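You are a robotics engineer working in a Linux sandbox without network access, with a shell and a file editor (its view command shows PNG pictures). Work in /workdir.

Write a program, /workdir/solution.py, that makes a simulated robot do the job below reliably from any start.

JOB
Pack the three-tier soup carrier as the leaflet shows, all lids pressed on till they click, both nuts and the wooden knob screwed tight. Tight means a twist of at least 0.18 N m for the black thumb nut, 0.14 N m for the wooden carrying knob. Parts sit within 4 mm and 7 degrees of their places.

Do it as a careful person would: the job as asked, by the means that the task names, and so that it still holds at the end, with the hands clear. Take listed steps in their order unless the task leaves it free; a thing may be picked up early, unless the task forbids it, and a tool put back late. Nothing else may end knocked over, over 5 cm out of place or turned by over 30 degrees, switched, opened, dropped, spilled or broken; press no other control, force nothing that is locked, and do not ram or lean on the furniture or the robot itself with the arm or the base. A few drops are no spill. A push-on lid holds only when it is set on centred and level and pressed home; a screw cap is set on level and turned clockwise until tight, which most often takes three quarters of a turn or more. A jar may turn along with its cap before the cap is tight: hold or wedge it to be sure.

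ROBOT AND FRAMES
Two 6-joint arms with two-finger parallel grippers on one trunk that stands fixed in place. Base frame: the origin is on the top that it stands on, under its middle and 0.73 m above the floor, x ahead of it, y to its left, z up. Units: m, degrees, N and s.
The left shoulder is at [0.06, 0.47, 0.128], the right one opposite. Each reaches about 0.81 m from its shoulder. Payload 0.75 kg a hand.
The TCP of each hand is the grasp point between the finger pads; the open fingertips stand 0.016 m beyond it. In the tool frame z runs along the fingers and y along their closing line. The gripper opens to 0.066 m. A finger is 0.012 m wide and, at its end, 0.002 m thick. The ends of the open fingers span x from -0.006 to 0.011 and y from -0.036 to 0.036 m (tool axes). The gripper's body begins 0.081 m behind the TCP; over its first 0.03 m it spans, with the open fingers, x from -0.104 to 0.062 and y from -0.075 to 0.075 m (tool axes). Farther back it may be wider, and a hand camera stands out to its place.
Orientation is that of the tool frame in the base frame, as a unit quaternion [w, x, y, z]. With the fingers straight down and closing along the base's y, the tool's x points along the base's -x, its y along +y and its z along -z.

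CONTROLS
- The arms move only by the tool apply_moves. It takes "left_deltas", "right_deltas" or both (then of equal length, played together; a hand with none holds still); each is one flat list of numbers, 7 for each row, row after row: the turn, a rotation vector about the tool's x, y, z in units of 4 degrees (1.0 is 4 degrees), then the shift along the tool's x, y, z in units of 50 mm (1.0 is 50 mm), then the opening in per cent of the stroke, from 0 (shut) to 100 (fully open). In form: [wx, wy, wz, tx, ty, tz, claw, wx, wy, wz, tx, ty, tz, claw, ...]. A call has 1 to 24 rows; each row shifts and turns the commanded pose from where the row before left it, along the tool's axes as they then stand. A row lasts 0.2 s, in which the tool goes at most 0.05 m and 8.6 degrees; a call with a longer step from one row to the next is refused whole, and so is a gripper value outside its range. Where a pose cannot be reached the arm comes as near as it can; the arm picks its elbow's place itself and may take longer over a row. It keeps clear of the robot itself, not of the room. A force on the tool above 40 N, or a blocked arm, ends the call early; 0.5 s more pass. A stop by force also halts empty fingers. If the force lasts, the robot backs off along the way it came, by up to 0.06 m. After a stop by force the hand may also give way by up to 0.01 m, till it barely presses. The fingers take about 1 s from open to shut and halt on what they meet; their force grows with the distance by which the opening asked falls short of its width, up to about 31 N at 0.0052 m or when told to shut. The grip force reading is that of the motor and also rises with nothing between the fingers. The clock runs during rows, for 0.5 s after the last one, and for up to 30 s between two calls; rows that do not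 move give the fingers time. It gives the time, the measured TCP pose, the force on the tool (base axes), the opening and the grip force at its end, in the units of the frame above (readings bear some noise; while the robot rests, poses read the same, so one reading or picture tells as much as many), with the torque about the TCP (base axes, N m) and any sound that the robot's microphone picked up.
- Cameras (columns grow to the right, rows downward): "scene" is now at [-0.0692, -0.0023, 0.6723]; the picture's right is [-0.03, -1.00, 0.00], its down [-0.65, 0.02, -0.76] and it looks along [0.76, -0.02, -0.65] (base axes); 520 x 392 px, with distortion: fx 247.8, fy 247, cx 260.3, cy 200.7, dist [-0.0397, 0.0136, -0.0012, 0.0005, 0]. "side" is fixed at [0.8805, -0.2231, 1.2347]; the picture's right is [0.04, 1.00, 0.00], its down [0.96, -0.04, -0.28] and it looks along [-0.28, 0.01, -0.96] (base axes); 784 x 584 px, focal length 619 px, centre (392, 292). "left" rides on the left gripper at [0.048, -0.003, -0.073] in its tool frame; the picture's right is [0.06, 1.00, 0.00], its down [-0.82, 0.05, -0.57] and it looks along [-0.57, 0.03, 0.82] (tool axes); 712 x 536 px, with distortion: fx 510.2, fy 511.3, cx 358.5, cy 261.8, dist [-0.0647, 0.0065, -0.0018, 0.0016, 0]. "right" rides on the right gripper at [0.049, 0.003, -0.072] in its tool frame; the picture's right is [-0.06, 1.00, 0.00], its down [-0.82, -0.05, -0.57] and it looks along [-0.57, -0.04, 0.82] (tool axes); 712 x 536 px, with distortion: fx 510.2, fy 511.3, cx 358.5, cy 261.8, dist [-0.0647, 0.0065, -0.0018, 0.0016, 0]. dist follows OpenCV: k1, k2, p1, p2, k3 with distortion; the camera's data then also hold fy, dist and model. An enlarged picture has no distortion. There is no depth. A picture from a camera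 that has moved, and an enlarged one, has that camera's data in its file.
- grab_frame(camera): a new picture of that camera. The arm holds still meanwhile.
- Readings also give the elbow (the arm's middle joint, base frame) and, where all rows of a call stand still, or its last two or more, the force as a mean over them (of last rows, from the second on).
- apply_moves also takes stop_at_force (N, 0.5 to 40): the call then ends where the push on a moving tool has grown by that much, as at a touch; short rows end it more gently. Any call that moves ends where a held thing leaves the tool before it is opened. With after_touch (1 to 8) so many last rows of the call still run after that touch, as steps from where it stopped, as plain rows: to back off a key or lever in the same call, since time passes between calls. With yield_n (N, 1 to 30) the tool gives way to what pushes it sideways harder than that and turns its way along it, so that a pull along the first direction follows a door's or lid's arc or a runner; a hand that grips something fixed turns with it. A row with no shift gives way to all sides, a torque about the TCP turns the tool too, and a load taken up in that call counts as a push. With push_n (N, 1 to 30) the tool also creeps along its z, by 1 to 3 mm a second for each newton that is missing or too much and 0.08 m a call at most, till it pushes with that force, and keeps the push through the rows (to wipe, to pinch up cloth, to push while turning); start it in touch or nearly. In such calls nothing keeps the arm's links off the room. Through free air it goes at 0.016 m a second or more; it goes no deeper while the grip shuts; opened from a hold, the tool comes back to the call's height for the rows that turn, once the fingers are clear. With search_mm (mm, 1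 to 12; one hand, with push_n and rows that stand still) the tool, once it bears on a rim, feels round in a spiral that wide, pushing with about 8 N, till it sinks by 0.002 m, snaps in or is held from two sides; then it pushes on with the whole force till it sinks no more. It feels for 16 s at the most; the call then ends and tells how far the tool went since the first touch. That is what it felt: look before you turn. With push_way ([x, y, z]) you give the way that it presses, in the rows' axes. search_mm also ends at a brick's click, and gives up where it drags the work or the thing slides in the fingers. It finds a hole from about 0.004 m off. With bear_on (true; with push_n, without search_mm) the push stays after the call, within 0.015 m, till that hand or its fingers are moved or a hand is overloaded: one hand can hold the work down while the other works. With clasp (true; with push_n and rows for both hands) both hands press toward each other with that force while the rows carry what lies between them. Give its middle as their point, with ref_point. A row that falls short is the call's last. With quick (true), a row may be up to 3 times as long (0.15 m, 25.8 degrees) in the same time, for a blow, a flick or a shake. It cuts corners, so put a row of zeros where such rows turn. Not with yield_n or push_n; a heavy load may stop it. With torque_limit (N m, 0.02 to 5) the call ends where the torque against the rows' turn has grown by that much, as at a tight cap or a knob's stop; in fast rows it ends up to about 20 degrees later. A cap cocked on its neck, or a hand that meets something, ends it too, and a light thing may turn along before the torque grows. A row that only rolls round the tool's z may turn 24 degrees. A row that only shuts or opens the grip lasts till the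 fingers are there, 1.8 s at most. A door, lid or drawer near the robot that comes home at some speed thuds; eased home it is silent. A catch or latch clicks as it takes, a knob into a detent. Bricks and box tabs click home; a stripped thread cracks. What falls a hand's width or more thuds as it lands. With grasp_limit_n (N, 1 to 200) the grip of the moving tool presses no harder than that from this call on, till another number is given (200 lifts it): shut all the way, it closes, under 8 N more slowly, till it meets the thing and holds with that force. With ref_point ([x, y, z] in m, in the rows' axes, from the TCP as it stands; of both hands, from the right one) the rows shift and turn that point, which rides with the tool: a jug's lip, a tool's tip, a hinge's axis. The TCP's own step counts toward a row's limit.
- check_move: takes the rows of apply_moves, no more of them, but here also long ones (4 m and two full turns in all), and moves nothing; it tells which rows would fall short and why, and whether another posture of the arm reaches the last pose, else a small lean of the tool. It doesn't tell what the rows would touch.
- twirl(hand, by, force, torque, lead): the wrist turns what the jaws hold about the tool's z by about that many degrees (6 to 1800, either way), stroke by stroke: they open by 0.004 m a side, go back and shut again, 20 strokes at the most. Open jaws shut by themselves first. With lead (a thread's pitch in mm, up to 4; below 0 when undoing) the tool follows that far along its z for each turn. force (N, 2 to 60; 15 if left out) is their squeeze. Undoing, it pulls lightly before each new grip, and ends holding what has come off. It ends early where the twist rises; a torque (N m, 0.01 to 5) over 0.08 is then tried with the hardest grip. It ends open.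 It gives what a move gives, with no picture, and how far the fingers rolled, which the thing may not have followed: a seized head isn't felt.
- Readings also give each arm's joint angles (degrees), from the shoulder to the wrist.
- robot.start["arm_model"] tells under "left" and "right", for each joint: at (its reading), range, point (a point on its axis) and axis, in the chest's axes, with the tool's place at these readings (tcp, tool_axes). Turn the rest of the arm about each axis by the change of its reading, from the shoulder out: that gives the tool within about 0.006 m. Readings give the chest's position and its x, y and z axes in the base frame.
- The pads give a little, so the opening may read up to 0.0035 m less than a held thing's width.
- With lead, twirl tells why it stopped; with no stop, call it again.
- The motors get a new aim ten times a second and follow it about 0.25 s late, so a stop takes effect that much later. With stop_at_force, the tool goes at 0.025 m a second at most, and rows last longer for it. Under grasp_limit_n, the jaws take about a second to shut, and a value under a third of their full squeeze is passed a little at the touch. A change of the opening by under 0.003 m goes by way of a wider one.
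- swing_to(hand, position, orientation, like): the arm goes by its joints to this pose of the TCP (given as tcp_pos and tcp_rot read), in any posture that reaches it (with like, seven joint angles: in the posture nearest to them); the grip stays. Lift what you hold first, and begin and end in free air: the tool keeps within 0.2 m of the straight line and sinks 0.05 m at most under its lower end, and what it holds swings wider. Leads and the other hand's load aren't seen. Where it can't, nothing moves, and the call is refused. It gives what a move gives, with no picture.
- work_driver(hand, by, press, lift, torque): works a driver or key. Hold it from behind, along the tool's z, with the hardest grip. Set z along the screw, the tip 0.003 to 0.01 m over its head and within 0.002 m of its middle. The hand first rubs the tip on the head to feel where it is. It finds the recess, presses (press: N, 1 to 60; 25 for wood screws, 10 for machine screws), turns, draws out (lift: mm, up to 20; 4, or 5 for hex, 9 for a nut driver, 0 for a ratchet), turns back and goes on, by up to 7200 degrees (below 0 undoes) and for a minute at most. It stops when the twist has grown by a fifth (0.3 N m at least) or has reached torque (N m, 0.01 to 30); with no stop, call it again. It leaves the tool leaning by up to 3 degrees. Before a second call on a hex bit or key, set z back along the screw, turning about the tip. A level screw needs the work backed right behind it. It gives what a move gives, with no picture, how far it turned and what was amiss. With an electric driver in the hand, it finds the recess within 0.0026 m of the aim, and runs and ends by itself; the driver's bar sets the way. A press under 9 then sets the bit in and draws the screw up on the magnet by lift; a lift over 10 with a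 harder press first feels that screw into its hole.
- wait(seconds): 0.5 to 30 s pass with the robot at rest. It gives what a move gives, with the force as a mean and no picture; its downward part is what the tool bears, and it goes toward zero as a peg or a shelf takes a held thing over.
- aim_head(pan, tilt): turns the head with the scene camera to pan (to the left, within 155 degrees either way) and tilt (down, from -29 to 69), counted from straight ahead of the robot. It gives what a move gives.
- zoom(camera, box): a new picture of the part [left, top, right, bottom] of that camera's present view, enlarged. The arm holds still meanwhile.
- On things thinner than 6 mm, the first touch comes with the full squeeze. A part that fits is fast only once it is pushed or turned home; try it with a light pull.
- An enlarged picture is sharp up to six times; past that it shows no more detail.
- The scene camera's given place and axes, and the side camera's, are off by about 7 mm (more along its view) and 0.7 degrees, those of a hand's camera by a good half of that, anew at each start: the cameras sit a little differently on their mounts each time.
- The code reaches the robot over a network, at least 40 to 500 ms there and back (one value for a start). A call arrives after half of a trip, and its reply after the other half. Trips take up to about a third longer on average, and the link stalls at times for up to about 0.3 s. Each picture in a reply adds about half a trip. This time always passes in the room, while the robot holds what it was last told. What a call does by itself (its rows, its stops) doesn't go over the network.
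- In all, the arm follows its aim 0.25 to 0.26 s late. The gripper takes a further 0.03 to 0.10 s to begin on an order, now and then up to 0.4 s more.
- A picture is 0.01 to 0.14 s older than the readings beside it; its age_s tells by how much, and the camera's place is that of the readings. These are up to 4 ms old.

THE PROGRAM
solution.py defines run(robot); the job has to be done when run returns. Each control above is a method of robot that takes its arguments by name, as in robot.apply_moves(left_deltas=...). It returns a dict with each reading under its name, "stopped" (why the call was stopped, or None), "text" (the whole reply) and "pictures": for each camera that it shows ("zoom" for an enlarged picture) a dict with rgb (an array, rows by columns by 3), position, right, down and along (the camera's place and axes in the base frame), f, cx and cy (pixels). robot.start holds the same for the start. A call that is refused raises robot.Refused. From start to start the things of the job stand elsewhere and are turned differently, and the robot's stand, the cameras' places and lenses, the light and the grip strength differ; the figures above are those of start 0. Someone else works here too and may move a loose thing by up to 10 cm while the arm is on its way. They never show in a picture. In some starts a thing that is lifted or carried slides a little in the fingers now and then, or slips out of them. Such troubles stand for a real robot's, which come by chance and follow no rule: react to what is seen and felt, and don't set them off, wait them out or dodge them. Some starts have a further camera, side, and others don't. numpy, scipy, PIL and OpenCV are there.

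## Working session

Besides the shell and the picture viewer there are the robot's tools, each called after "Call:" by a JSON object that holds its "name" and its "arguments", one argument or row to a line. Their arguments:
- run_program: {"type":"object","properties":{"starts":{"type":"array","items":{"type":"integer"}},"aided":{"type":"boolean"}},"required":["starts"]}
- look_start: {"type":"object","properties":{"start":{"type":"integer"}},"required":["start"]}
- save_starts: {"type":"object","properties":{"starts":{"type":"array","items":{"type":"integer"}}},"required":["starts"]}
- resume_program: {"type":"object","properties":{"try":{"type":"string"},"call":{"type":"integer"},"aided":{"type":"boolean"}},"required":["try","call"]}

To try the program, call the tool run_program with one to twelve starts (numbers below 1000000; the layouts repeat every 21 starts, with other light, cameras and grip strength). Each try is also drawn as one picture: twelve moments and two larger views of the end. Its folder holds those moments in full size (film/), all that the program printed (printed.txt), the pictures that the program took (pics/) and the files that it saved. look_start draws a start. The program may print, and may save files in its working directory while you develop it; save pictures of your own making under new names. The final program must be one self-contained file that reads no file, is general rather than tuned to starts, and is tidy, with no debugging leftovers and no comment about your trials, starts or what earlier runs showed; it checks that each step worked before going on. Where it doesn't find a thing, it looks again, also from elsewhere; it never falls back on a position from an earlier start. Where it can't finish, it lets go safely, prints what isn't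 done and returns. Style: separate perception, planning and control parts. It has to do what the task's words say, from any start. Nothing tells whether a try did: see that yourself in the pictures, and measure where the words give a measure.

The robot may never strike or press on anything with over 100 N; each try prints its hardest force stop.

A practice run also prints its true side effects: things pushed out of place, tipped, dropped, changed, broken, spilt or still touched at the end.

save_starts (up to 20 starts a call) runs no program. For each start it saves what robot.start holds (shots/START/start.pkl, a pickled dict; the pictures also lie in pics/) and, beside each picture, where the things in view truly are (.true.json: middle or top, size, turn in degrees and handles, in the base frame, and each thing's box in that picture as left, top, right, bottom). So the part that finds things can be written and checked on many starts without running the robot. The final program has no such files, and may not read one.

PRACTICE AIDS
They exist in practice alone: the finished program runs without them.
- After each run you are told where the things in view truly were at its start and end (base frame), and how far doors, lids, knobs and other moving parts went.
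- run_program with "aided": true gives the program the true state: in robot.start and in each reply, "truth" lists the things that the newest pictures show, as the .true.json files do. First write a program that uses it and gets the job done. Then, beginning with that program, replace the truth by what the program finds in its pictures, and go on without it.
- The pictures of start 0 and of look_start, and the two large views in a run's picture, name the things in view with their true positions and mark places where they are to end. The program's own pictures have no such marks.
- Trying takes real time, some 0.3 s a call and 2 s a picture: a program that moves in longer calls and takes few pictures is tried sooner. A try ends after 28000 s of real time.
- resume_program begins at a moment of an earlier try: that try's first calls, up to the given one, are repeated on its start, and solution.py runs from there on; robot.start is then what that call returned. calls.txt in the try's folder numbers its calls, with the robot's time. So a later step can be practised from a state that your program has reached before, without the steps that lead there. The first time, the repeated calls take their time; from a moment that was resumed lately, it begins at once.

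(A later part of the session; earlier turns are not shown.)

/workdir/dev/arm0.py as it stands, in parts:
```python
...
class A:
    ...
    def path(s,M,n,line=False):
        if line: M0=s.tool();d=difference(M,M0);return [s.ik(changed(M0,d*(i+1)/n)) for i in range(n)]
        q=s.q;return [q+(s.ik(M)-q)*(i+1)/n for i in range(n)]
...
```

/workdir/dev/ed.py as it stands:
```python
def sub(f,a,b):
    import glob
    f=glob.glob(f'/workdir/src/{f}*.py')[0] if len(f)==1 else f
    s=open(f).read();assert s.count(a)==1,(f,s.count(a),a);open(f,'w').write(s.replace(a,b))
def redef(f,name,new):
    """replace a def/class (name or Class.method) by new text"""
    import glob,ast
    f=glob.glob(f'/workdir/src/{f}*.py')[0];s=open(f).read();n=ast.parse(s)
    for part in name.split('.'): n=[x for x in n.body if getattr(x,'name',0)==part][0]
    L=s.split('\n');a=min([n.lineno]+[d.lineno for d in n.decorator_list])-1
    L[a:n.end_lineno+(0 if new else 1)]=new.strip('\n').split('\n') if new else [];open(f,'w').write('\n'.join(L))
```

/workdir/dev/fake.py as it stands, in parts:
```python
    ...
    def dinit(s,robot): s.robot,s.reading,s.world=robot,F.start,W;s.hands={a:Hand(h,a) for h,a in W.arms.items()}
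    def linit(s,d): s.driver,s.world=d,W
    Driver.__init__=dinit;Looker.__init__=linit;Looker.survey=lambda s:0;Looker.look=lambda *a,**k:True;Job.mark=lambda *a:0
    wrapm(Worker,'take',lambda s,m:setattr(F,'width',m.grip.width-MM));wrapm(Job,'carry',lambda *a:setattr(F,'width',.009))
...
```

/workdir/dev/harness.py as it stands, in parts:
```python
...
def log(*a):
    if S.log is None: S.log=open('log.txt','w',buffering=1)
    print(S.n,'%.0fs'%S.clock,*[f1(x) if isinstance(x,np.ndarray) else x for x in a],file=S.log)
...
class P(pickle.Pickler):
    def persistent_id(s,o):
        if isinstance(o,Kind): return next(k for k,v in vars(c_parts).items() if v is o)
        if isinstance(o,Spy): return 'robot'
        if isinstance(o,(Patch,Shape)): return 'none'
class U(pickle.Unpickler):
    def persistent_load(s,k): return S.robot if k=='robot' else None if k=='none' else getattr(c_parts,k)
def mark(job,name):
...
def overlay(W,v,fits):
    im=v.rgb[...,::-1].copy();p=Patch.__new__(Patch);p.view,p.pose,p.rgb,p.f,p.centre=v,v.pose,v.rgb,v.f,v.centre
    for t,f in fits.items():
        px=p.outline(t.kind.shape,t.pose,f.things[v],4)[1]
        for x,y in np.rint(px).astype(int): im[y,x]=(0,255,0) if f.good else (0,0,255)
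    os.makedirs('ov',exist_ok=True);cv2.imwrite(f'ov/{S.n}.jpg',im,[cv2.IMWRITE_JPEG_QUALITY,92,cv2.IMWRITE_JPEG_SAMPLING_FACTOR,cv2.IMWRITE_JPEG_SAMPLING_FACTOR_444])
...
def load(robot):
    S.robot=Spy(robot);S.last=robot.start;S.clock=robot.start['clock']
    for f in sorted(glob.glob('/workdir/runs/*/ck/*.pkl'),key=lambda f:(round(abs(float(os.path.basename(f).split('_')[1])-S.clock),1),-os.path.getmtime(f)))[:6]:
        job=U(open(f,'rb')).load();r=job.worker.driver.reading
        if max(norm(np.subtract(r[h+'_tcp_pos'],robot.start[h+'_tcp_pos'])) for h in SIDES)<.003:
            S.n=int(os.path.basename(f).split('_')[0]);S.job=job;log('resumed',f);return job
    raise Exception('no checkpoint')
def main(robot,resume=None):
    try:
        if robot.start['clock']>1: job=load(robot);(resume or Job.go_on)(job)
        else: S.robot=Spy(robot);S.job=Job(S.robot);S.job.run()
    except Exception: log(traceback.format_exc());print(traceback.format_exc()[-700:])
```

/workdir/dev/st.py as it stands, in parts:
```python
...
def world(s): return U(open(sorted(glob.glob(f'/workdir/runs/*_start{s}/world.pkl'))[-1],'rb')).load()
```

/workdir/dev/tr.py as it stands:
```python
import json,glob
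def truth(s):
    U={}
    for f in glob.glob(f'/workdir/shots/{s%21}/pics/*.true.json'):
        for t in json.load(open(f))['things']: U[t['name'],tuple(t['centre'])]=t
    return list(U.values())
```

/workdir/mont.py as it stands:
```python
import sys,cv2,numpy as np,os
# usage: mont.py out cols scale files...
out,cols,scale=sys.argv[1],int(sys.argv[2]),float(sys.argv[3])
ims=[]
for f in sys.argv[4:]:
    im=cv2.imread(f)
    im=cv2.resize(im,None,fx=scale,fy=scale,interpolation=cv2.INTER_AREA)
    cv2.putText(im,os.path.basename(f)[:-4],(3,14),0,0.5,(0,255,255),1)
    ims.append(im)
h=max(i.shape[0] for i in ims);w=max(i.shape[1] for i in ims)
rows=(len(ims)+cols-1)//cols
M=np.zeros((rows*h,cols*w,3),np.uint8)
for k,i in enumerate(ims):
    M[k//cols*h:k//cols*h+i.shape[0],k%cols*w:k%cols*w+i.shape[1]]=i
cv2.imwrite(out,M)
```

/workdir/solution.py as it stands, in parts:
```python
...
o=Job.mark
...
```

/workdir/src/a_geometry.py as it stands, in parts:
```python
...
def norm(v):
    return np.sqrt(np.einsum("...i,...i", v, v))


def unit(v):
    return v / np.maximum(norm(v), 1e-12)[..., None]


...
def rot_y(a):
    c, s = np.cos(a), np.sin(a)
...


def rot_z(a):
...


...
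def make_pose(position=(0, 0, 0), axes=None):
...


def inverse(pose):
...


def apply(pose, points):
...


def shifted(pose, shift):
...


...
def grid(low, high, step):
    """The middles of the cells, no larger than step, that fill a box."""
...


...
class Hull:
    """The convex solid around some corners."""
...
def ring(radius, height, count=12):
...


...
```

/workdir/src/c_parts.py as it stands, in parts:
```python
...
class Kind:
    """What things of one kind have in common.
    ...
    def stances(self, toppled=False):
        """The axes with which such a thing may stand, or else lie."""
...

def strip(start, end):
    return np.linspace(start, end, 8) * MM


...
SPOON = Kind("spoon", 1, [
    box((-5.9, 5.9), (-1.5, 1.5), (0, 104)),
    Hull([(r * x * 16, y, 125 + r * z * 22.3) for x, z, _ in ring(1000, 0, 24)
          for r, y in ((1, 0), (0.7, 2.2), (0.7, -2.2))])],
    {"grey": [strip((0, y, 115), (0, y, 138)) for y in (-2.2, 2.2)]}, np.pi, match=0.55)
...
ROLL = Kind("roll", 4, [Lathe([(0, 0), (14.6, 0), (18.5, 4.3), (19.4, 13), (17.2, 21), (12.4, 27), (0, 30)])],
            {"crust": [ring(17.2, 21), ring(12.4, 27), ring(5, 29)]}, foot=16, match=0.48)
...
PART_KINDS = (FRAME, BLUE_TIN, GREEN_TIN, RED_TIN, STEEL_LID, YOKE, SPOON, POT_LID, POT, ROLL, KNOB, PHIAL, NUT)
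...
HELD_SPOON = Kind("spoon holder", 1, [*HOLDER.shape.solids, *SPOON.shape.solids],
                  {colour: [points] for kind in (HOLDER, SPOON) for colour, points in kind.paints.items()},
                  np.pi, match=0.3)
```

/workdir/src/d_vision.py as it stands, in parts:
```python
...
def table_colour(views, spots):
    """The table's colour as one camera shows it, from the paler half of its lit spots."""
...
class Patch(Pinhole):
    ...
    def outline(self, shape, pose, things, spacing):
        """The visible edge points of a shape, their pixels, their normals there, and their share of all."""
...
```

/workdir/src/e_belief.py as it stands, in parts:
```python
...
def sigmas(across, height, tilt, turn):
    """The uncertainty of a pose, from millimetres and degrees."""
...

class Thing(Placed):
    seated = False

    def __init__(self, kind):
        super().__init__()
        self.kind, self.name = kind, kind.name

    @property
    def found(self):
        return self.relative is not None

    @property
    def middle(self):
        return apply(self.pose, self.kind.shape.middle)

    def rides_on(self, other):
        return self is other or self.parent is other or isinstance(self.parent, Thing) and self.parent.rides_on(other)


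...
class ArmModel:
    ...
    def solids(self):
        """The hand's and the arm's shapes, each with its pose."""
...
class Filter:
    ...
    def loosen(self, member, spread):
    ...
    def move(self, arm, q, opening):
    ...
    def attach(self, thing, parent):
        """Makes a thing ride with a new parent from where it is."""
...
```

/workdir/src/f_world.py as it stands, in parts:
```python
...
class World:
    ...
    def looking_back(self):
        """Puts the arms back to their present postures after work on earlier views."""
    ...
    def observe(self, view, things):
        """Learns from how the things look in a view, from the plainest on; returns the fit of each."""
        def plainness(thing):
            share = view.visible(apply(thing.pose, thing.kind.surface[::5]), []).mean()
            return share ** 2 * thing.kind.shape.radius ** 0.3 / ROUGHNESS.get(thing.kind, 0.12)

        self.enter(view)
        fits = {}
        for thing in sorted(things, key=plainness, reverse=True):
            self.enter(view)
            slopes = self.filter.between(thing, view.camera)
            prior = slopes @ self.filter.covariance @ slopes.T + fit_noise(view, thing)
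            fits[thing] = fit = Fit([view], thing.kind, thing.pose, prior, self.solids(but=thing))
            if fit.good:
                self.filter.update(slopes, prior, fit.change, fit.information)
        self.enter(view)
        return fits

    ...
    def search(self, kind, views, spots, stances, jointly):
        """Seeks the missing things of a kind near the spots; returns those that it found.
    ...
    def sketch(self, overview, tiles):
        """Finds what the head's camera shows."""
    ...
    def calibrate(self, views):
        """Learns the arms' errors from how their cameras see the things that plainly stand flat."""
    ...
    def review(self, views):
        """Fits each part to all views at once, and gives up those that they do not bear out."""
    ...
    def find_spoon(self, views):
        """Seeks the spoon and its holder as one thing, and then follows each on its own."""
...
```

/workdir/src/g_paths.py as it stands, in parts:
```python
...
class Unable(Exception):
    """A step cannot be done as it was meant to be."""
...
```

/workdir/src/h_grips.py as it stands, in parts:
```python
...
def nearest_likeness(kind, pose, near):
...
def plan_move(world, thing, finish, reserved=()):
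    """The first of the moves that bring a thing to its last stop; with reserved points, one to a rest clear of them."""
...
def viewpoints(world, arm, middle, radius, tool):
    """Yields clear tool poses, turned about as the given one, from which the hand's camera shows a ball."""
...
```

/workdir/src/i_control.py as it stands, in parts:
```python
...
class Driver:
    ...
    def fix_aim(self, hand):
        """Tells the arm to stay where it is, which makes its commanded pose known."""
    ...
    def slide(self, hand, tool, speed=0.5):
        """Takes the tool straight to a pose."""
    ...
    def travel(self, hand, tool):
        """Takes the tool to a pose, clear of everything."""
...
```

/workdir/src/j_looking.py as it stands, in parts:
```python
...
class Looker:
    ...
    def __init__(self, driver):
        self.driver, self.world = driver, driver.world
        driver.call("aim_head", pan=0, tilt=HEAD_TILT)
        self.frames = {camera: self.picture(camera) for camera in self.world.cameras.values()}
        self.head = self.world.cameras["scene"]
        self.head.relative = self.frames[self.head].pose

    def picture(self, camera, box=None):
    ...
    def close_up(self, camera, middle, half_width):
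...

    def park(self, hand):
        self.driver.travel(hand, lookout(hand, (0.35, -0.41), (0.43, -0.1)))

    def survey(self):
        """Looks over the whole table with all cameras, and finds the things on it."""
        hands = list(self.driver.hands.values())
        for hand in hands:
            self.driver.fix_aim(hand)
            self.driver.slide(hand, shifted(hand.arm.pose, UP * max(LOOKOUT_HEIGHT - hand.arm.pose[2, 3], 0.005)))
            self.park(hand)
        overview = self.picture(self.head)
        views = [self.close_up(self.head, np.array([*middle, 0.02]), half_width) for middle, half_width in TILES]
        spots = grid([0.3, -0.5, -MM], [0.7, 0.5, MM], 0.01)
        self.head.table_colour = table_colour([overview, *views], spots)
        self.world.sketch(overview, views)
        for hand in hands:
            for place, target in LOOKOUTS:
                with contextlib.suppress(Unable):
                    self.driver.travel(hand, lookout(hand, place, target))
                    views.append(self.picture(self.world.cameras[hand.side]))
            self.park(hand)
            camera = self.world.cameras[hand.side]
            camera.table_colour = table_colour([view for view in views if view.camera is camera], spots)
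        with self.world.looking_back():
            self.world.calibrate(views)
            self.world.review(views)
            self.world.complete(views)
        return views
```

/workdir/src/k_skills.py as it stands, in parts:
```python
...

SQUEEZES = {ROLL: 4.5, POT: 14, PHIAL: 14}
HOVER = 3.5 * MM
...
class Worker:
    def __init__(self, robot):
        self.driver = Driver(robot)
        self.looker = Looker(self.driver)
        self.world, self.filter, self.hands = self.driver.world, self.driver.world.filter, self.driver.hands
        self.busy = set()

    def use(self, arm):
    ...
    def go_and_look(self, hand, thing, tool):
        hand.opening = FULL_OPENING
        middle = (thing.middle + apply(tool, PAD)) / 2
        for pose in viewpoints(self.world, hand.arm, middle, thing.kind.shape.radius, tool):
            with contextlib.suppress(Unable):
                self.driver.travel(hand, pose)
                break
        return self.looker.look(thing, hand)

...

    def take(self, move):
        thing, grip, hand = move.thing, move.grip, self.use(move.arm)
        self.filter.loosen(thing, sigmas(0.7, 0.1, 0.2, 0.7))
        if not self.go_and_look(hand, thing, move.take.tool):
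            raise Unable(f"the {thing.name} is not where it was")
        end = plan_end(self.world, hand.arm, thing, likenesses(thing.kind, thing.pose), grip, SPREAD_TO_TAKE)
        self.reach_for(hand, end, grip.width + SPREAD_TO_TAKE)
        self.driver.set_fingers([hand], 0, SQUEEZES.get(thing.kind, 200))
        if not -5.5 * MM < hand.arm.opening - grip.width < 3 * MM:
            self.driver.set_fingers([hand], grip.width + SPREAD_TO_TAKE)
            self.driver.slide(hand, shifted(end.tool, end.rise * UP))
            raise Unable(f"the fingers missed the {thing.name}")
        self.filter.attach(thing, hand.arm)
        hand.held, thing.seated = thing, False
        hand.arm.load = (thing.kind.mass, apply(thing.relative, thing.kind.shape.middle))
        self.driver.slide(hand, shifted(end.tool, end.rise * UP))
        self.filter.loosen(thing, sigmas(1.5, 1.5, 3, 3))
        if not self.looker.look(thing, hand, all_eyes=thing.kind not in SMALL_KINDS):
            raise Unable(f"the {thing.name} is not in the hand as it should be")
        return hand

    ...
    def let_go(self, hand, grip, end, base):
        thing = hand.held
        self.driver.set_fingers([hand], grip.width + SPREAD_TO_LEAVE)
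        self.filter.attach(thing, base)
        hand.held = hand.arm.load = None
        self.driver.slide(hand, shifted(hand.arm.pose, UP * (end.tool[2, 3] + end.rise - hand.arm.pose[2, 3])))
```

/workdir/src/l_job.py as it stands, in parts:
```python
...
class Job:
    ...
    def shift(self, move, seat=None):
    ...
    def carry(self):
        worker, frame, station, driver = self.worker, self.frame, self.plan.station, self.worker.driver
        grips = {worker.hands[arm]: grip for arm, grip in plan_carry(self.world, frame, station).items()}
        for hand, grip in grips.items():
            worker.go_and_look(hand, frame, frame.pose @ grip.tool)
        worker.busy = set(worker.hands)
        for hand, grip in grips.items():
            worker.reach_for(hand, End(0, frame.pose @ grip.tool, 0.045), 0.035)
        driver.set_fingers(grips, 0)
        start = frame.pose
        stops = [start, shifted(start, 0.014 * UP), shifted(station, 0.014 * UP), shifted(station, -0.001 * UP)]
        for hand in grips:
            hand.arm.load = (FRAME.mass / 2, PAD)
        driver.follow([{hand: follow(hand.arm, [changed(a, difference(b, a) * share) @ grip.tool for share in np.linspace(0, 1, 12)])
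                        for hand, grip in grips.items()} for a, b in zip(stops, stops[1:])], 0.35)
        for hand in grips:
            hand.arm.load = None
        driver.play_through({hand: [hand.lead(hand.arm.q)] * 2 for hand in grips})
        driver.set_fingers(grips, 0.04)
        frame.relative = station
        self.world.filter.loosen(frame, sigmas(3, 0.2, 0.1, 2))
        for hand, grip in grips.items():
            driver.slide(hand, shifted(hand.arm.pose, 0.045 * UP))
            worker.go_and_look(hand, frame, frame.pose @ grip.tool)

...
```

View /workdir/start0/pics/000_side.png

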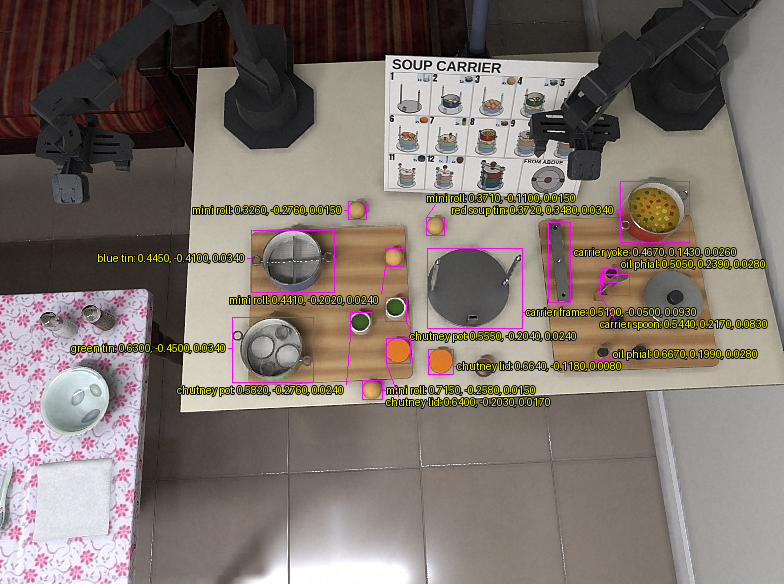

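```bash
cd /workdir; cat runs/016_start0/log.txt | tail -30; ls runs/016_start0 runs/016_start0/ov runs/016_start0/ck; tail -8 runs/016_start0/calls.txt | cut -c1-200; python -c "
import sys;sys.path.insert(0,'dev')
from tr import *
for t in truth(0): print(t['name'],t['centre'],t.get('size'),{k:v for k,v in t.items() if k not in ('name','centre','size','box')})"
```

```text
54 141s MARK surveyed cpu 48
54 141s missing []
54 141s MOVE roll right pitch 10 at [0.6 0.0 23.9] cost 0.1/6.0 [376.2 -116.7 -0.0] tilt 0 -> [500.7 -283.6 9.0] rest
56 170s     see right roll BAD q0.01 v1.00 s0.1 [-0.1 0.0 -0.0 -0.0 0.0 -0.0] +1
56 170s UNABLE the roll is not where it was ['go_on', 'shift', 'f', 'take']
56 170s Traceback (most recent call last):
  File "/workdir/dev/harness.py", line 79, in main
    else: S.robot=Spy(robot);S.job=Job(S.robot);S.job.run()
                                                ~~~~~~~~~^^
  File "/workdir/runs/016_start0/src/l_job.py", line 52, in run
    self.go_on()
    ~~~~~~~~~~^^
  File "/workdir/runs/016_start0/src/l_job.py", line 60, in go_on
    self.shift(plan_move(world, thing, plan.finishes[thing.kind], plan.reserved))
    ~~~~~~~~~~^^^^^^^^^^^^^^^^^^^^^^^^^^^^^^^^^^^^^^^^^^^^^^^^^^^^^^^^^^^^^^^^^^^
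  File "/workdir/runs/016_start0/src/l_job.py", line 13, in shift
    hand = worker.take(move)
  File "/workdir/dev/harness.py", line 44, in f
    r=o(*a,**k)
  File "/workdir/runs/016_start0/src/k_skills.py", line 53, in take
    raise Unable(f"the {thing.name} is not where it was")
g_paths.Unable: the roll is not where it was

runs/016_start0:
calls.txt
ck
film
film.png
log.txt
ov
pics
printed.txt
solution.py
src
world.pkl

runs/016_start0/ck:
54_140.8_surveyed.pkl

runs/016_start0/ov:
56.jpg
49 130.4 s grab_frame
50 133.8 s apply_moves
51 134.1 s grab_frame
52 137.1 s apply_moves
53 137.4 s grab_frame
54 140.8 s apply_moves
55 169.5 s apply_moves
56 169.8 s grab_frame
carrier frame [0.51, -0.05, 0.093] [0.172, 0.172, 0.187] {'yaw': 90.0, 'tilt': 0, 'foot_top_z': [0.0, 0.187]}
blue tin [0.445, -0.41, 0.034] [0.169, 0.121, 0.05] {'yaw': 90.0, 'tilt': 0, 'foot_top_z': [0.009, 0.059], 'handles': [[0.503, -0.41, 0.053]]}
green tin [0.63, -0.45, 0.034] [0.169, 0.121, 0.05] {'yaw': -112.0, 'tilt': 0, 'foot_top_z': [0.009, 0.059], 'handles': [[0.576, -0.428, 0.053]]}
red soup tin [0.372, 0.348, 0.034] [0.169, 0.121, 0.05] {'yaw': -65.0, 'tilt': 0, 'foot_top_z': [0.009, 0.059], 'handles': [[0.319, 0.324, 0.053]]}
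mini roll [0.371, -0.11, 0.015] [0.039, 0.039, 0.03] {'yaw': -133.0, 'tilt': 0, 'foot_top_z': [0.0, 0.03]}
mini roll [0.441, -0.202, 0.024] [0.039, 0.039, 0.03] {'yaw': 17.0, 'tilt': 0, 'foot_top_z': [0.009, 0.039]}
mini roll [0.715, -0.258, 0.015] [0.039, 0.039, 0.03] {'yaw': 21.0, 'tilt': 0, 'foot_top_z': [0.0, 0.03]}
mini roll [0.326, -0.276, 0.015] [0.039, 0.039, 0.03] {'yaw': 127.0, 'tilt': 0, 'foot_top_z': [0.0, 0.03]}
chutney pot [0.582, -0.276, 0.024] [0.042, 0.042, 0.029] {'yaw': -179.0, 'tilt': 0, 'foot_top_z': [0.009, 0.038]}
oil phial [0.667, 0.199, 0.028] [0.02, 0.02, 0.038] {'yaw': 148.0, 'tilt': 0, 'foot_top_z': [0.009, 0.047]}
chutney pot [0.555, -0.204, 0.024] [0.042, 0.042, 0.029] {'yaw': 90.0, 'tilt': 0, 'foot_top_z': [0.009, 0.038]}
oil phial [0.505, 0.239, 0.028] [0.02, 0.02, 0.038] {'yaw': 171.0, 'tilt': 0, 'foot_top_z': [0.009, 0.047]}
carrier yoke [0.467, 0.143, 0.026] [0.176, 0.024, 0.018] {'yaw': 180.0, 'tilt': 0, 'foot_top_z': [0.017, 0.035]}
carrier spoon [0.544, 0.217, 0.083] [0.032, 0.006, 0.147] {'yaw': 90.0, 'tilt': 2, 'foot_top_z': [0.009, 0.156]}
chutney lid [0.664, -0.118, 0.008] [0.049, 0.049, 0.015] {'yaw': 25.0, 'tilt': 0, 'foot_top_z': [0.0, 0.015]}
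chutney lid [0.64, -0.203, 0.017] [0.049, 0.049, 0.015] {'yaw': 90.0, 'tilt': 0, 'foot_top_z': [0.009, 0.024]}
```

```bash
cd /workdir; cat > /tmp/e.py <<'EOF'
import sys;sys.path.insert(0,'/workdir/dev')
from ed import *
sub('e','''        return self.relative is not None

''','''        return self.relative is not None and (not isinstance(self.parent, Thing) or self.parent.found)

''')
redef('f','World.complete','''
    def complete(self, views, spots=TABLE_SPOTS):
        """Seeks all missing things in the views; tells whether none is missing now."""
        with self.looking_back():
            for kind, toppled in itertools.product(PART_KINDS, (False, True)):
                if kind is SPOON and self.of(HELD_SPOON):
                    self.find_spoon(views)
                elif not all(thing.found for thing in self.of(kind)) and not (toppled and kind.radius > 0.03):
                    self.search(kind, views, spots, kind.stances(toppled), True)
        return all(thing.found for thing in self.of(*PART_KINDS))
''')
redef('j','lookout','''
def lookout(place, target):
    """The tool pose over a place from which the hand's camera looks at a spot of the table."""
    way = np.subtract(target, place)
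    pitch = np.arctan2(norm(way) + 0.048, LOOKOUT_HEIGHT + 0.073) - CAMERA_PITCH
    return make_pose([*place, LOOKOUT_HEIGHT], rot_z(np.arctan2(way[1], way[0])) @ rot_y(np.pi - pitch))


def own_lookout(hand, place, target):
    """The right hand's lookout, or its mirror image for the left."""
    return lookout(*np.multiply([place, target], [1, -np.sign(hand.arm.chain.shoulder[1])]))


def lookouts_on(hand, spot):
    """Yields lookouts on a spot of the table from the hand's side, the steepest first."""
    shoulder = hand.arm.chain.shoulder[:2]
    for back, turn in itertools.product((0.1, 0.18, 0.26), (0, 0.3, -0.3)):
        reach = np.clip(norm(spot - shoulder) - back, 0.25, 0.52)
        yield lookout(shoulder + rot_z(turn)[:2, :2] @ unit(spot - shoulder) * reach, spot)
''')
redef('j','Looker.park','''
    def park(self, hand):
        self.driver.travel(hand, own_lookout(hand, (0.35, -0.41), (0.43, -0.1)))
        self.busy.discard(hand)

    def use(self, hand):
        """Gets the other hand out of this one's way."""
        for other in self.busy - {hand}:
            self.park(other)
        self.busy.add(hand)

    def go_to_any(self, hand, poses):
        """Takes the tool to the first of the poses that it can get to; tells whether there was one."""
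        for pose in poses:
            with contextlib.suppress(Unable):
                self.driver.travel(hand, pose)
                return True
        return False

    def tour(self):
        """Pictures of the whole table by the hands' cameras."""
        views = []
        for hand in (hand for hand in self.driver.hands.values() if not hand.held):
            self.use(hand)
            views += [self.picture(self.world.cameras[hand.side]) for pair in LOOKOUTS
                      if self.go_to_any(hand, [own_lookout(hand, *pair)])]
            self.park(hand)
        return views

    def tiles(self):
        return [self.close_up(self.head, np.array([*middle, 0.02]), half_width) for middle, half_width in TILES]

    def find_again(self, thing):
        """Seeks a thing that is not where it was believed to be: near there at first, and then everywhere."""
        middle = thing.middle * [1, 1, 0]
        thing.relative, thing.parent, thing.seated = None, None, False
        views, spots = [], middle[:2] + grid([-1.5] * 2, [1.5] * 2, 1) * SEARCH_CELL
        for hand in sorted(self.driver.hands.values(), key=lambda hand: norm(hand.arm.chain.shoulder - middle)):
            self.use(hand)
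            if self.go_to_any(hand, lookouts_on(hand, middle[:2])):
                views += [self.picture(self.world.cameras[hand.side]), self.close_up(self.head, middle, 0.2)]
                if self.world.complete(views, spots):
                    return
        if not self.world.complete(views + self.tour() + self.tiles()):
            raise Unable(f"the {thing.name} is nowhere to be seen")
''')
redef('j','Looker.survey','''
    def survey(self):
        """Looks over the whole table with all cameras, and finds the things on it."""
        for hand in self.driver.hands.values():
            self.driver.fix_aim(hand)
            self.driver.slide(hand, shifted(hand.arm.pose, UP * max(LOOKOUT_HEIGHT - hand.arm.pose[2, 3], 0.005)))
            self.park(hand)
        overview, views = self.picture(self.head), self.tiles()
        spots = grid([0.3, -0.5, -MM], [0.7, 0.5, MM], 0.01)
        self.head.table_colour = table_colour([overview, *views], spots)
        self.world.sketch(overview, views)
        views += self.tour()
        for camera in (self.world.cameras[side] for side in SIDES):
            camera.table_colour = table_colour([view for view in views if view.camera is camera], spots)
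        with self.world.looking_back():
            self.world.calibrate(views)
            self.world.review(views)
        self.world.complete(views)
''')
sub('j','''        self.driver, self.world = driver, driver.world
''','''        self.driver, self.world, self.busy = driver, driver.world, set()
''')
redef('k','Worker.use','')
sub('k','''        self.busy = set()
''','')
sub('k','''        for pose in viewpoints(self.world, hand.arm, middle, thing.kind.shape.radius, tool):
            with contextlib.suppress(Unable):
                self.driver.travel(hand, pose)
                break
''','''        self.looker.go_to_any(hand, viewpoints(self.world, hand.arm, middle, thing.kind.shape.radius, tool))
''')
sub('k','''move.grip, self.use(move.arm)
''','''move.grip, self.hands[move.arm]
        self.looker.use(hand)
''')
sub('k','''            raise Unable(f"the {thing.name} is not where it was")
''','''            self.looker.find_again(thing)
            raise Unable(f"the {thing.name} is not where it was")
''')
sub('l','worker.busy = set(worker.hands)','worker.looker.busy = set(grips)')
sub('l','''                    self.shift(plan_move(world, thing, plan.finishes[thing.kind], plan.reserved))
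''','''                    try: self.shift(plan_move(world, thing, plan.finishes[thing.kind], plan.reserved))
                    except Unable as e:
                        if 'not where' not in str(e): raise
                        self.shift(plan_move(world, thing, plan.finishes[thing.kind], plan.reserved))
''')
sub('/workdir/dev/harness.py',"S.job=job;log('resumed',f)","S.job=job;vars(job.worker.looker).setdefault('busy',set());log('resumed',f)")
EOF
python /tmp/e.py; sed -i 's/def linit(s,d): s.driver,s.world=d,W/def linit(s,d): s.driver,s.world,s.busy=d,W,set()/' dev/fake.py; python dev/fake.py 0
```

```text
  SEAT blue tin [ 0.4 -0.4  0.0  0.0  0.0 -0.0]
  SEAT roll [-0.7 -1.5  0.0  0.0  0.0  0.0]
  SEAT roll [-1.1 -1.2  0.0  0.0  0.0  0.0]
  SEAT roll [-0.9 -1.3  0.0  0.0  0.0  0.0]
  SEAT roll [-0.8 -1.5  0.0  0.0  0.0  0.0]
  SEAT green tin [-0.9 -0.4  0.0  0.0  0.0  0.0]
  SEAT pot [-0.1 -0.9  0.0  0.0  0.0  0.0]
  SEAT pot [-0.4 -0.6  0.0  0.0  0.0  0.0]
  SEAT pot lid [ 0.1 -0.2  0.0  0.0  0.0  0.0]
  SEAT pot lid [-0.1 -0.0  0.0  0.0  0.0 -0.0]
  SEAT phial [ 0.1 -0.2  0.0  0.0  0.0  0.0]
  SEAT phial [-0.5 -0.9  0.0  0.0  0.0 -0.0]
  SEAT red tin [-0.3  0.4  0.0  0.0  0.0  0.0]
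  SEAT steel lid [ 0.1 -0.0  0.0  0.0  0.0 -0.0]
  SEAT yoke [-0.1  0.1  0.0  0.0  0.0 -0.0]
  SEAT nut [ 0.4 -0.5  0.0  0.0  0.0  0.0]
  SEAT nut [ 0.3 -0.5  0.0  0.0  0.0  0.0]
  SEAT spoon [-0.1  0.0  0.0  0.0  0.0  0.0]
  SEAT knob [0.3 0.9 0.0 0.0 0.0 0.0]
0 calls 374 sim 1007 cpu 32 moves 24 []
```

Call:
{"name": "resume_program", "arguments": {
  "try": "016_start0",
  "call": 54
}}

```text
start 0: the program ran to its end; ended at 176 s after 13 calls; force stops 0; side effects: none; picture: runs/017_start0/film.png
truly, at the start (base frame, m): carrier frame middle [0.51, -0.05, 0.093], turned 90.0 degrees; blue tin middle [0.445, -0.41, 0.034], turned 90.0 degrees; green tin middle [0.63, -0.45, 0.034], turned -112.0 degrees; red soup tin middle [0.372, 0.348, 0.034], turned -65.0 degrees; mini roll middle [0.371, -0.11, 0.015], turned -133.0 degrees; mini roll middle [0.441, -0.202, 0.024], turned 17.0 degrees; mini roll middle [0.715, -0.258, 0.015], turned 21.0 degrees; mini roll middle [0.326, -0.276, 0.015], turned 127.0 degrees; chutney pot middle [0.582, -0.276, 0.024], turned -179.0 degrees; oil phial middle [0.667, 0.199, 0.028], turned 148.0 degrees; chutney pot middle [0.555, -0.204, 0.024], turned 90.0 degrees; oil phial middle [0.505, 0.239, 0.028], turned 171.0 degrees; carrier yoke middle [0.467, 0.143, 0.026], turned 180.0 degrees; carrier spoon middle [0.544, 0.217, 0.083], turned 90.0 degrees; chutney lid middle [0.664, -0.118, 0.008], turned 25.0 degrees; chutney lid middle [0.64, -0.203, 0.017], turned 90.0 degrees
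truly, at the end (base frame, m): carrier frame middle [0.51, -0.05, 0.093], turned 90.0 degrees; blue tin middle [0.445, -0.41, 0.034], turned 90.0 degrees; green tin middle [0.63, -0.45, 0.034], turned -112.0 degrees; red soup tin middle [0.372, 0.348, 0.034], turned -65.0 degrees; mini roll middle [0.388, -0.056, 0.015], turned -135.0 degrees; mini roll middle [0.441, -0.202, 0.024], turned 17.0 degrees; mini roll middle [0.715, -0.258, 0.015], turned 21.0 degrees; mini roll middle [0.326, -0.276, 0.015], turned 127.0 degrees; chutney pot middle [0.582, -0.276, 0.024], turned -179.0 degrees; oil phial middle [0.667, 0.199, 0.028], turned 148.0 degrees; chutney pot middle [0.555, -0.204, 0.024], turned 90.0 degrees; oil phial middle [0.505, 0.239, 0.028], turned 171.0 degrees; carrier yoke middle [0.467, 0.143, 0.026], turned 180.0 degrees; carrier spoon middle [0.544, 0.217, 0.083], turned 90.0 degrees; chutney lid middle [0.664, -0.118, 0.008], turned 25.0 degrees; chutney lid middle [0.64, -0.203, 0.017], turned 90.0 degrees
 robot.start['clock']>1: job=load(robot);(resume or Job.go_on)(job)
                                               ~~~~~~~~~~~~~~~~~~~~~^^^^^
  File "/workdir/runs/017_start0/src/l_job.py", line 63, in go_on
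    self.shift(plan_move(world, thing, plan.finishes[thing.kind], plan.reserved))
    ~~~~~~~~~~^^^^^^^^^^^^^^^^^^^^^^^^^^^^^^^^^^^^^^^^^^^^^^^^^^^^^^^^^^^^^^^^^^^
  File "/workdir/runs/017_start0/src/l_job.py", line 13, in shift
    hand = worker.take(move)
  File "/workdir/dev/harness.py", line 44, in f
    r=o(*a,**k)
  File "/workdir/runs/017_start0/src/k_skills.py", line 51, in take
    raise Unable(f"the fingers missed the {thing.name}")
g_paths.Unable: the fingers missed the roll
```

```bash
cd /workdir; cat runs/017_start0/log.txt | head -30; cat runs/017_start0/calls.txt | tail -15; ls runs/017_start0/pics | tail
```

```text
54 141s resumed /workdir/runs/016_start0/ck/54_140.8_surveyed.pkl
54 141s MOVE roll right pitch 10 at [0.6 0.0 23.9] cost 0.1/6.0 [376.2 -116.7 -0.0] tilt 0 -> [500.7 -283.6 9.0] rest
56 153s     see right roll BAD q0.01 v1.00 s0.4 [-0.3 0.3 0.1 0.0 0.0 -0.0] +1
59 157s UNABLE the roll is not where it was ['go_on', 'shift', 'f', 'take']
59 157s MOVE roll right pitch 10 at [0.6 0.0 23.9] cost 0.1/6.1 [392.6 -63.3 0.0] tilt 0 -> [500.7 -283.6 9.0] rest
61 163s     see right roll ok q0.69 v1.00 s0.7 [-0.4 -0.3 0.7 0.2 -0.3 0.0] +1
65 172s     fingers [31.4]
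67 176s UNABLE the fingers missed the roll ['go_on', 'shift', 'f', 'take']
67 176s Traceback (most recent call last):
  File "/workdir/runs/017_start0/src/l_job.py", line 60, in go_on
    try: self.shift(plan_move(world, thing, plan.finishes[thing.kind], plan.reserved))
         ~~~~~~~~~~^^^^^^^^^^^^^^^^^^^^^^^^^^^^^^^^^^^^^^^^^^^^^^^^^^^^^^^^^^^^^^^^^^^
  File "/workdir/runs/017_start0/src/l_job.py", line 13, in shift
    hand = worker.take(move)
  File "/workdir/dev/harness.py", line 44, in f
    r=o(*a,**k)
  File "/workdir/runs/017_start0/src/k_skills.py", line 44, in take
    raise Unable(f"the {thing.name} is not where it was")
g_paths.Unable: the roll is not where it was

During handling of the above exception, another exception occurred:

Traceback (most recent call last):
  File "/workdir/dev/harness.py", line 78, in main
    if robot.start['clock']>1: job=load(robot);(resume or Job.go_on)(job)
                                               ~~~~~~~~~~~~~~~~~~~~~^^^^^
  File "/workdir/runs/017_start0/src/l_job.py", line 63, in go_on
    self.shift(plan_move(world, thing, plan.finishes[thing.kind], plan.reserved))
    ~~~~~~~~~~^^^^^^^^^^^^^^^^^^^^^^^^^^^^^^^^^^^^^^^^^^^^^^^^^^^^^^^^^^^^^^^^^^^
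  File "/workdir/runs/017_start0/src/l_job.py", line 13, in shift
53 137.4 s grab_frame
54 140.8 s apply_moves
55 152.9 s apply_moves
56 153.2 s grab_frame
57 156.7 s apply_moves
58 157.0 s grab_frame
59 157.5 s zoom
60 162.7 s apply_moves
61 163.0 s grab_frame
62 165.5 s apply_moves
63 167.2 s apply_moves
64 169.2 s apply_moves
65 171.9 s apply_moves
66 173.3 s apply_moves
67 175.5 s apply_moves
072_right.json
072_right.png
074_right.json
074_right.png
075_zoom.json
075_zoom.png
078_right.json
078_right.png
```

```bash
cd /workdir; python - <<'EOF'
import sys;sys.path.insert(0,'/workdir/dev')
from ed import *
sub('k','-5.5 * MM < hand.arm.opening','-10 * MM < hand.arm.opening')
EOF
sed -i 's/except Exception: log(traceback.format_exc());print(traceback.format_exc()\[-700:\])/except Exception: log(traceback.format_exc()[-900:]);print(traceback.format_exc()[-100:])/' dev/harness.py
```

```text
(no output)
```

Call:
{"name": "resume_program", "arguments": {
  "try": "016_start0",
  "call": 54
}}

```text
start 0: the program ran to its end; ended at 173 s after 13 calls; force stops 0; side effects: carrier roll is still touched; picture: runs/018_start0/film.png
truly, at the start (base frame, m): carrier frame middle [0.51, -0.05, 0.093], turned 90.0 degrees; blue tin middle [0.445, -0.41, 0.034], turned 90.0 degrees; green tin middle [0.63, -0.45, 0.034], turned -112.0 degrees; red soup tin middle [0.372, 0.348, 0.034], turned -65.0 degrees; mini roll middle [0.371, -0.11, 0.015], turned -133.0 degrees; mini roll middle [0.441, -0.202, 0.024], turned 17.0 degrees; mini roll middle [0.715, -0.258, 0.015], turned 21.0 degrees; mini roll middle [0.326, -0.276, 0.015], turned 127.0 degrees; chutney pot middle [0.582, -0.276, 0.024], turned -179.0 degrees; oil phial middle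 [0.667, 0.199, 0.028], turned 148.0 degrees; chutney pot middle [0.555, -0.204, 0.024], turned 90.0 degrees; oil phial middle [0.505, 0.239, 0.028], turned 171.0 degrees; carrier yoke middle [0.467, 0.143, 0.026], turned 180.0 degrees; carrier spoon middle [0.544, 0.217, 0.083], turned 90.0 degrees; chutney lid middle [0.664, -0.118, 0.008], turned 25.0 degrees; chutney lid middle [0.64, -0.203, 0.017], turned 90.0 degrees
truly, at the end (base frame, m): carrier frame middle [0.51, -0.05, 0.093], turned 90.0 degrees; blue tin middle [0.445, -0.41, 0.034], turned 90.0 degrees; green tin middle [0.63, -0.45, 0.034], turned -112.0 degrees; red soup tin middle [0.372, 0.348, 0.034], turned -65.0 degrees; mini roll middle [0.388, -0.054, 0.034], turned -135.0 degrees; mini roll middle [0.441, -0.202, 0.024], turned 17.0 degrees; mini roll middle [0.715, -0.258, 0.015], turned 21.0 degrees; mini roll middle [0.326, -0.276, 0.015], turned 127.0 degrees; chutney pot middle [0.582, -0.276, 0.024], turned -179.0 degrees; oil phial middle [0.667, 0.199, 0.028], turned 148.0 degrees; chutney pot middle [0.555, -0.204, 0.024], turned 90.0 degrees; oil phial middle [0.505, 0.239, 0.028], turned 171.0 degrees; carrier yoke middle [0.467, 0.143, 0.026], turned 180.0 degrees; carrier spoon middle [0.544, 0.217, 0.083], turned 90.0 degrees; chutney lid middle [0.664, -0.118, 0.008], turned 25.0 degrees; chutney lid middle [0.64, -0.203, 0.017], turned 90.0 degrees
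e} is not in the hand as it should be")
g_paths.Unable: the roll is not in the hand as it should be
```

```bash
cd /workdir; head -12 runs/018_start0/log.txt | cut -c1-200; ls runs/018_start0/ov; python mont.py /tmp/m.jpg 2 1 runs/018_start0/ov/61.jpg runs/018_start0/ov/67.jpg
```

```text
54 141s resumed /workdir/runs/016_start0/ck/54_140.8_surveyed.pkl
54 141s MOVE roll right pitch 10 at [0.6 0.0 23.9] cost 0.1/6.0 [376.2 -116.7 -0.0] tilt 0 -> [500.7 -283.6 9.0] rest
56 151s     see right roll BAD q0.01 v1.00 s0.6 [-0.2 0.3 0.5 0.0 -0.0 -0.0] +1
59 155s UNABLE the roll is not where it was ['go_on', 'shift', 'f', 'take']
59 155s MOVE roll right pitch 10 at [0.6 0.0 23.9] cost 0.1/6.1 [392.6 -63.3 0.0] tilt 0 -> [500.7 -283.6 9.0] rest
61 161s     see right roll ok q0.70 v1.00 s0.7 [-0.4 -0.2 0.7 0.2 -0.3 0.0] +1
65 170s     fingers [31.4]
67 173s     see right roll BAD q0.28 v0.68 s1.4 [1.4 1.8 -0.2 -1.1 -1.0 0.1] +1
67 173s UNABLE the roll is not in the hand as it should be ['go_on', 'shift', 'f', 'take']
67 173s t was

During handling of the above exception, another exception occurred:
56.jpg
61.jpg
67.jpg
```

View /tmp/m.jpg

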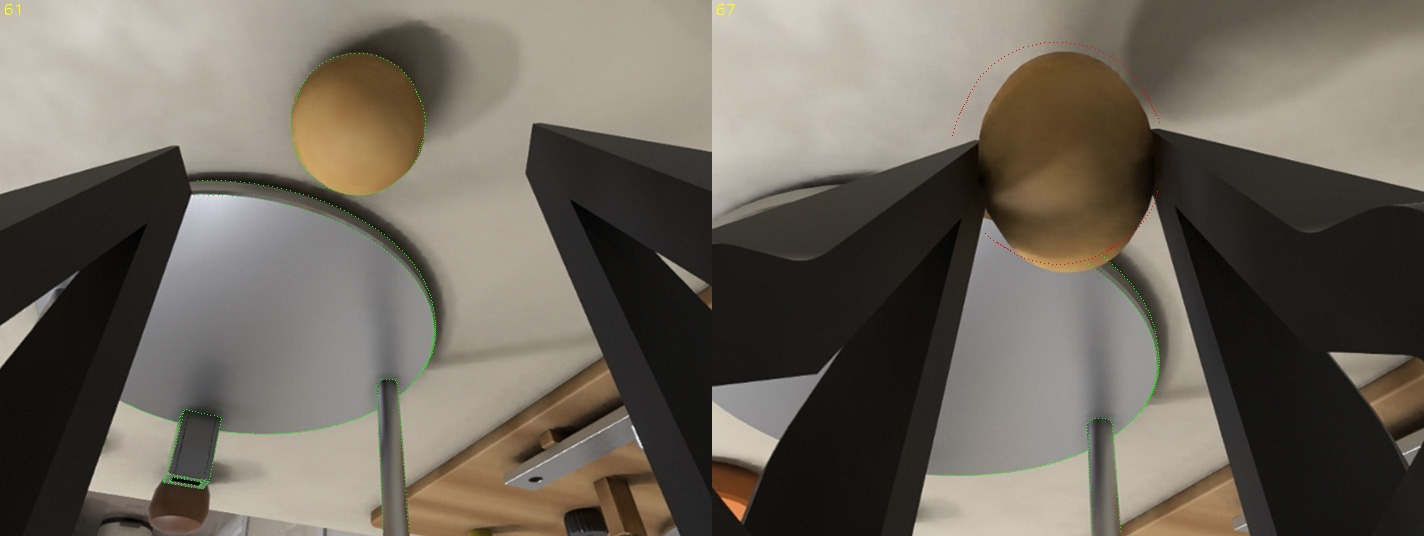

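```bash
cd /workdir; python - <<'EOF'
import sys;sys.path.insert(0,'/workdir/dev')
from ed import *
sub('c','''def strip(start, end):''','''def squashed(kind, width):
    """A soft, round thing as it looks when it is squeezed to that width along its y."""
    corners = np.vstack([ring(*station, 24) for station in kind.shape.solids[0].profile / MM]) / MM
    return Kind(kind.name, 1, [Hull(corners * [1, min(width / 2 / kind.radius, 1), 1])], {})


def strip(start, end):''')
sub('e','''class Thing(Placed):
    seated = False
''','''class Thing(Placed):
    """One thing of a kind. guise is what it looks like while a grip deforms it."""

    seated, guise = False, None
''')
sub('f','Fit([view], thing.kind, thing.pose, prior','Fit([view], thing.guise or thing.kind, thing.pose, prior')
sub('k','ROLL: 4.5','ROLL: 3')
sub('k','''        self.filter.attach(thing, hand.arm)
        hand.held, thing.seated = thing, False
        hand.arm.load = (thing.kind.mass, apply(thing.relative, thing.kind.shape.middle))
        self.driver.slide(hand, shifted(end.tool, end.rise * UP))
        self.filter.loosen(thing, sigmas(1.5, 1.5, 3, 3))
''','''        self.note_grasp(hand, thing, grip)
        self.driver.slide(hand, shifted(end.tool, end.rise * UP))
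''')
sub('k','''    def take(self, move):''','''    def note_grasp(self, hand, thing, grip):
        """From now on the thing rides with the hand, drawn to the middle between the fingers."""
        self.filter.attach(thing, hand.arm)
        thing.relative = nearest_likeness(thing.kind, thing.relative, inverse(grip.tool))
        hand.held, thing.seated = thing, False
        hand.arm.load = (thing.kind.mass, apply(thing.relative, thing.kind.shape.middle))
        thing.guise = squashed(ROLL, hand.arm.opening) if thing.kind is ROLL else None
        thing.relative = shifted(thing.relative, apply(thing.relative @ grip.tool, PAD) * [0, -1, 0])
        self.filter.loosen(thing, sigmas(1.5, 1.5, 3, 3))

    def take(self, move):''')
sub('k','hand.held = hand.arm.load = None','hand.held = hand.arm.load = thing.guise = None')
sub('/workdir/dev/harness.py',"next(k for k,v in vars(c_parts).items() if v is o)","next((k for k,v in vars(c_parts).items() if v is o),'sq%f'%(2*o.shape.high[1]))")
sub('/workdir/dev/harness.py',"None if k=='none' else","None if k=='none' else squashed(ROLL,float(k[2:])) if k[:2]=='sq' else")
sub('/workdir/dev/harness.py',"p.outline(t.kind.shape","p.outline((t.guise or t.kind).shape")
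EOF
cat > lg <<'EOF'
#!/bin/bash
# lg [run number] [start]: log of a run
d=$(ls -d /workdir/runs/${1:-*}_start${2:-*} | tail -1); cut -c1-${W:-190} $d/log.txt | grep -v MARK
EOF
chmod +x lg
```

```text
(no output)
```

Call:
{"name": "resume_program", "arguments": {
  "try": "016_start0",
  "call": 54
}}

```text
start 0: the program ran to its end; ended at 446 s after 158 calls; force stops 0; side effects: none; picture: runs/019_start0/film.png
truly, at the start (base frame, m): carrier frame middle [0.51, -0.05, 0.093], turned 90.0 degrees; blue tin middle [0.445, -0.41, 0.034], turned 90.0 degrees; green tin middle [0.63, -0.45, 0.034], turned -112.0 degrees; red soup tin middle [0.372, 0.348, 0.034], turned -65.0 degrees; mini roll middle [0.371, -0.11, 0.015], turned -133.0 degrees; mini roll middle [0.441, -0.202, 0.024], turned 17.0 degrees; mini roll middle [0.715, -0.258, 0.015], turned 21.0 degrees; mini roll middle [0.326, -0.276, 0.015], turned 127.0 degrees; chutney pot middle [0.582, -0.276, 0.024], turned -179.0 degrees; oil phial middle [0.667, 0.199, 0.028], turned 148.0 degrees; chutney pot middle [0.555, -0.204, 0.024], turned 90.0 degrees; oil phial middle [0.505, 0.239, 0.028], turned 171.0 degrees; carrier yoke middle [0.467, 0.143, 0.026], turned 180.0 degrees; carrier spoon middle [0.544, 0.217, 0.083], turned 90.0 degrees; chutney lid middle [0.664, -0.118, 0.008], turned 25.0 degrees; chutney lid middle [0.64, -0.203, 0.017], turned 90.0 degrees
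truly, at the end (base frame, m): carrier frame middle [0.391, -0.085, 0.093], turned 120.0 degrees; blue tin middle [0.393, -0.084, 0.033], turned -60.0 degrees; green tin middle [0.63, -0.45, 0.034], turned -113.0 degrees; red soup tin middle [0.372, 0.348, 0.034], turned -65.0 degrees; mini roll middle [0.499, -0.275, 0.024], turned -138.0 degrees; mini roll middle [0.4, -0.05, 0.027], turned 45.0 degrees; mini roll middle [0.715, -0.258, 0.015], turned 21.0 degrees; mini roll middle [0.36, -0.076, 0.027], turned 80.0 degrees; chutney pot middle [0.582, -0.276, 0.024], turned -179.0 degrees; oil phial middle [0.667, 0.199, 0.028], turned 148.0 degrees; chutney pot middle [0.555, -0.204, 0.024], turned 90.0 degrees; oil phial middle [0.505, 0.239, 0.028], turned 171.0 degrees; carrier yoke middle [0.467, 0.143, 0.026], turned 180.0 degrees; carrier spoon middle [0.544, 0.217, 0.083], turned 90.0 degrees; chutney lid middle [0.664, -0.118, 0.008], turned 25.0 degrees; chutney lid middle [0.64, -0.203, 0.017], turned 90.0 degrees
  SEAT blue tin [ 1.5  0.7 -0.8 -0.2 -0.0  0.0]
  SEAT roll [ 0.4 -0.0 -0.3 -0.6 -1.9  0.0]
  SEAT roll [-1.8  1.0 -0.9 -0.9 -0.7  0.0]
)>=3: raise Exception('enough')
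                        ^^^^^^^^^^^^^^^^^^^^^^^^^
Exception: enough
```

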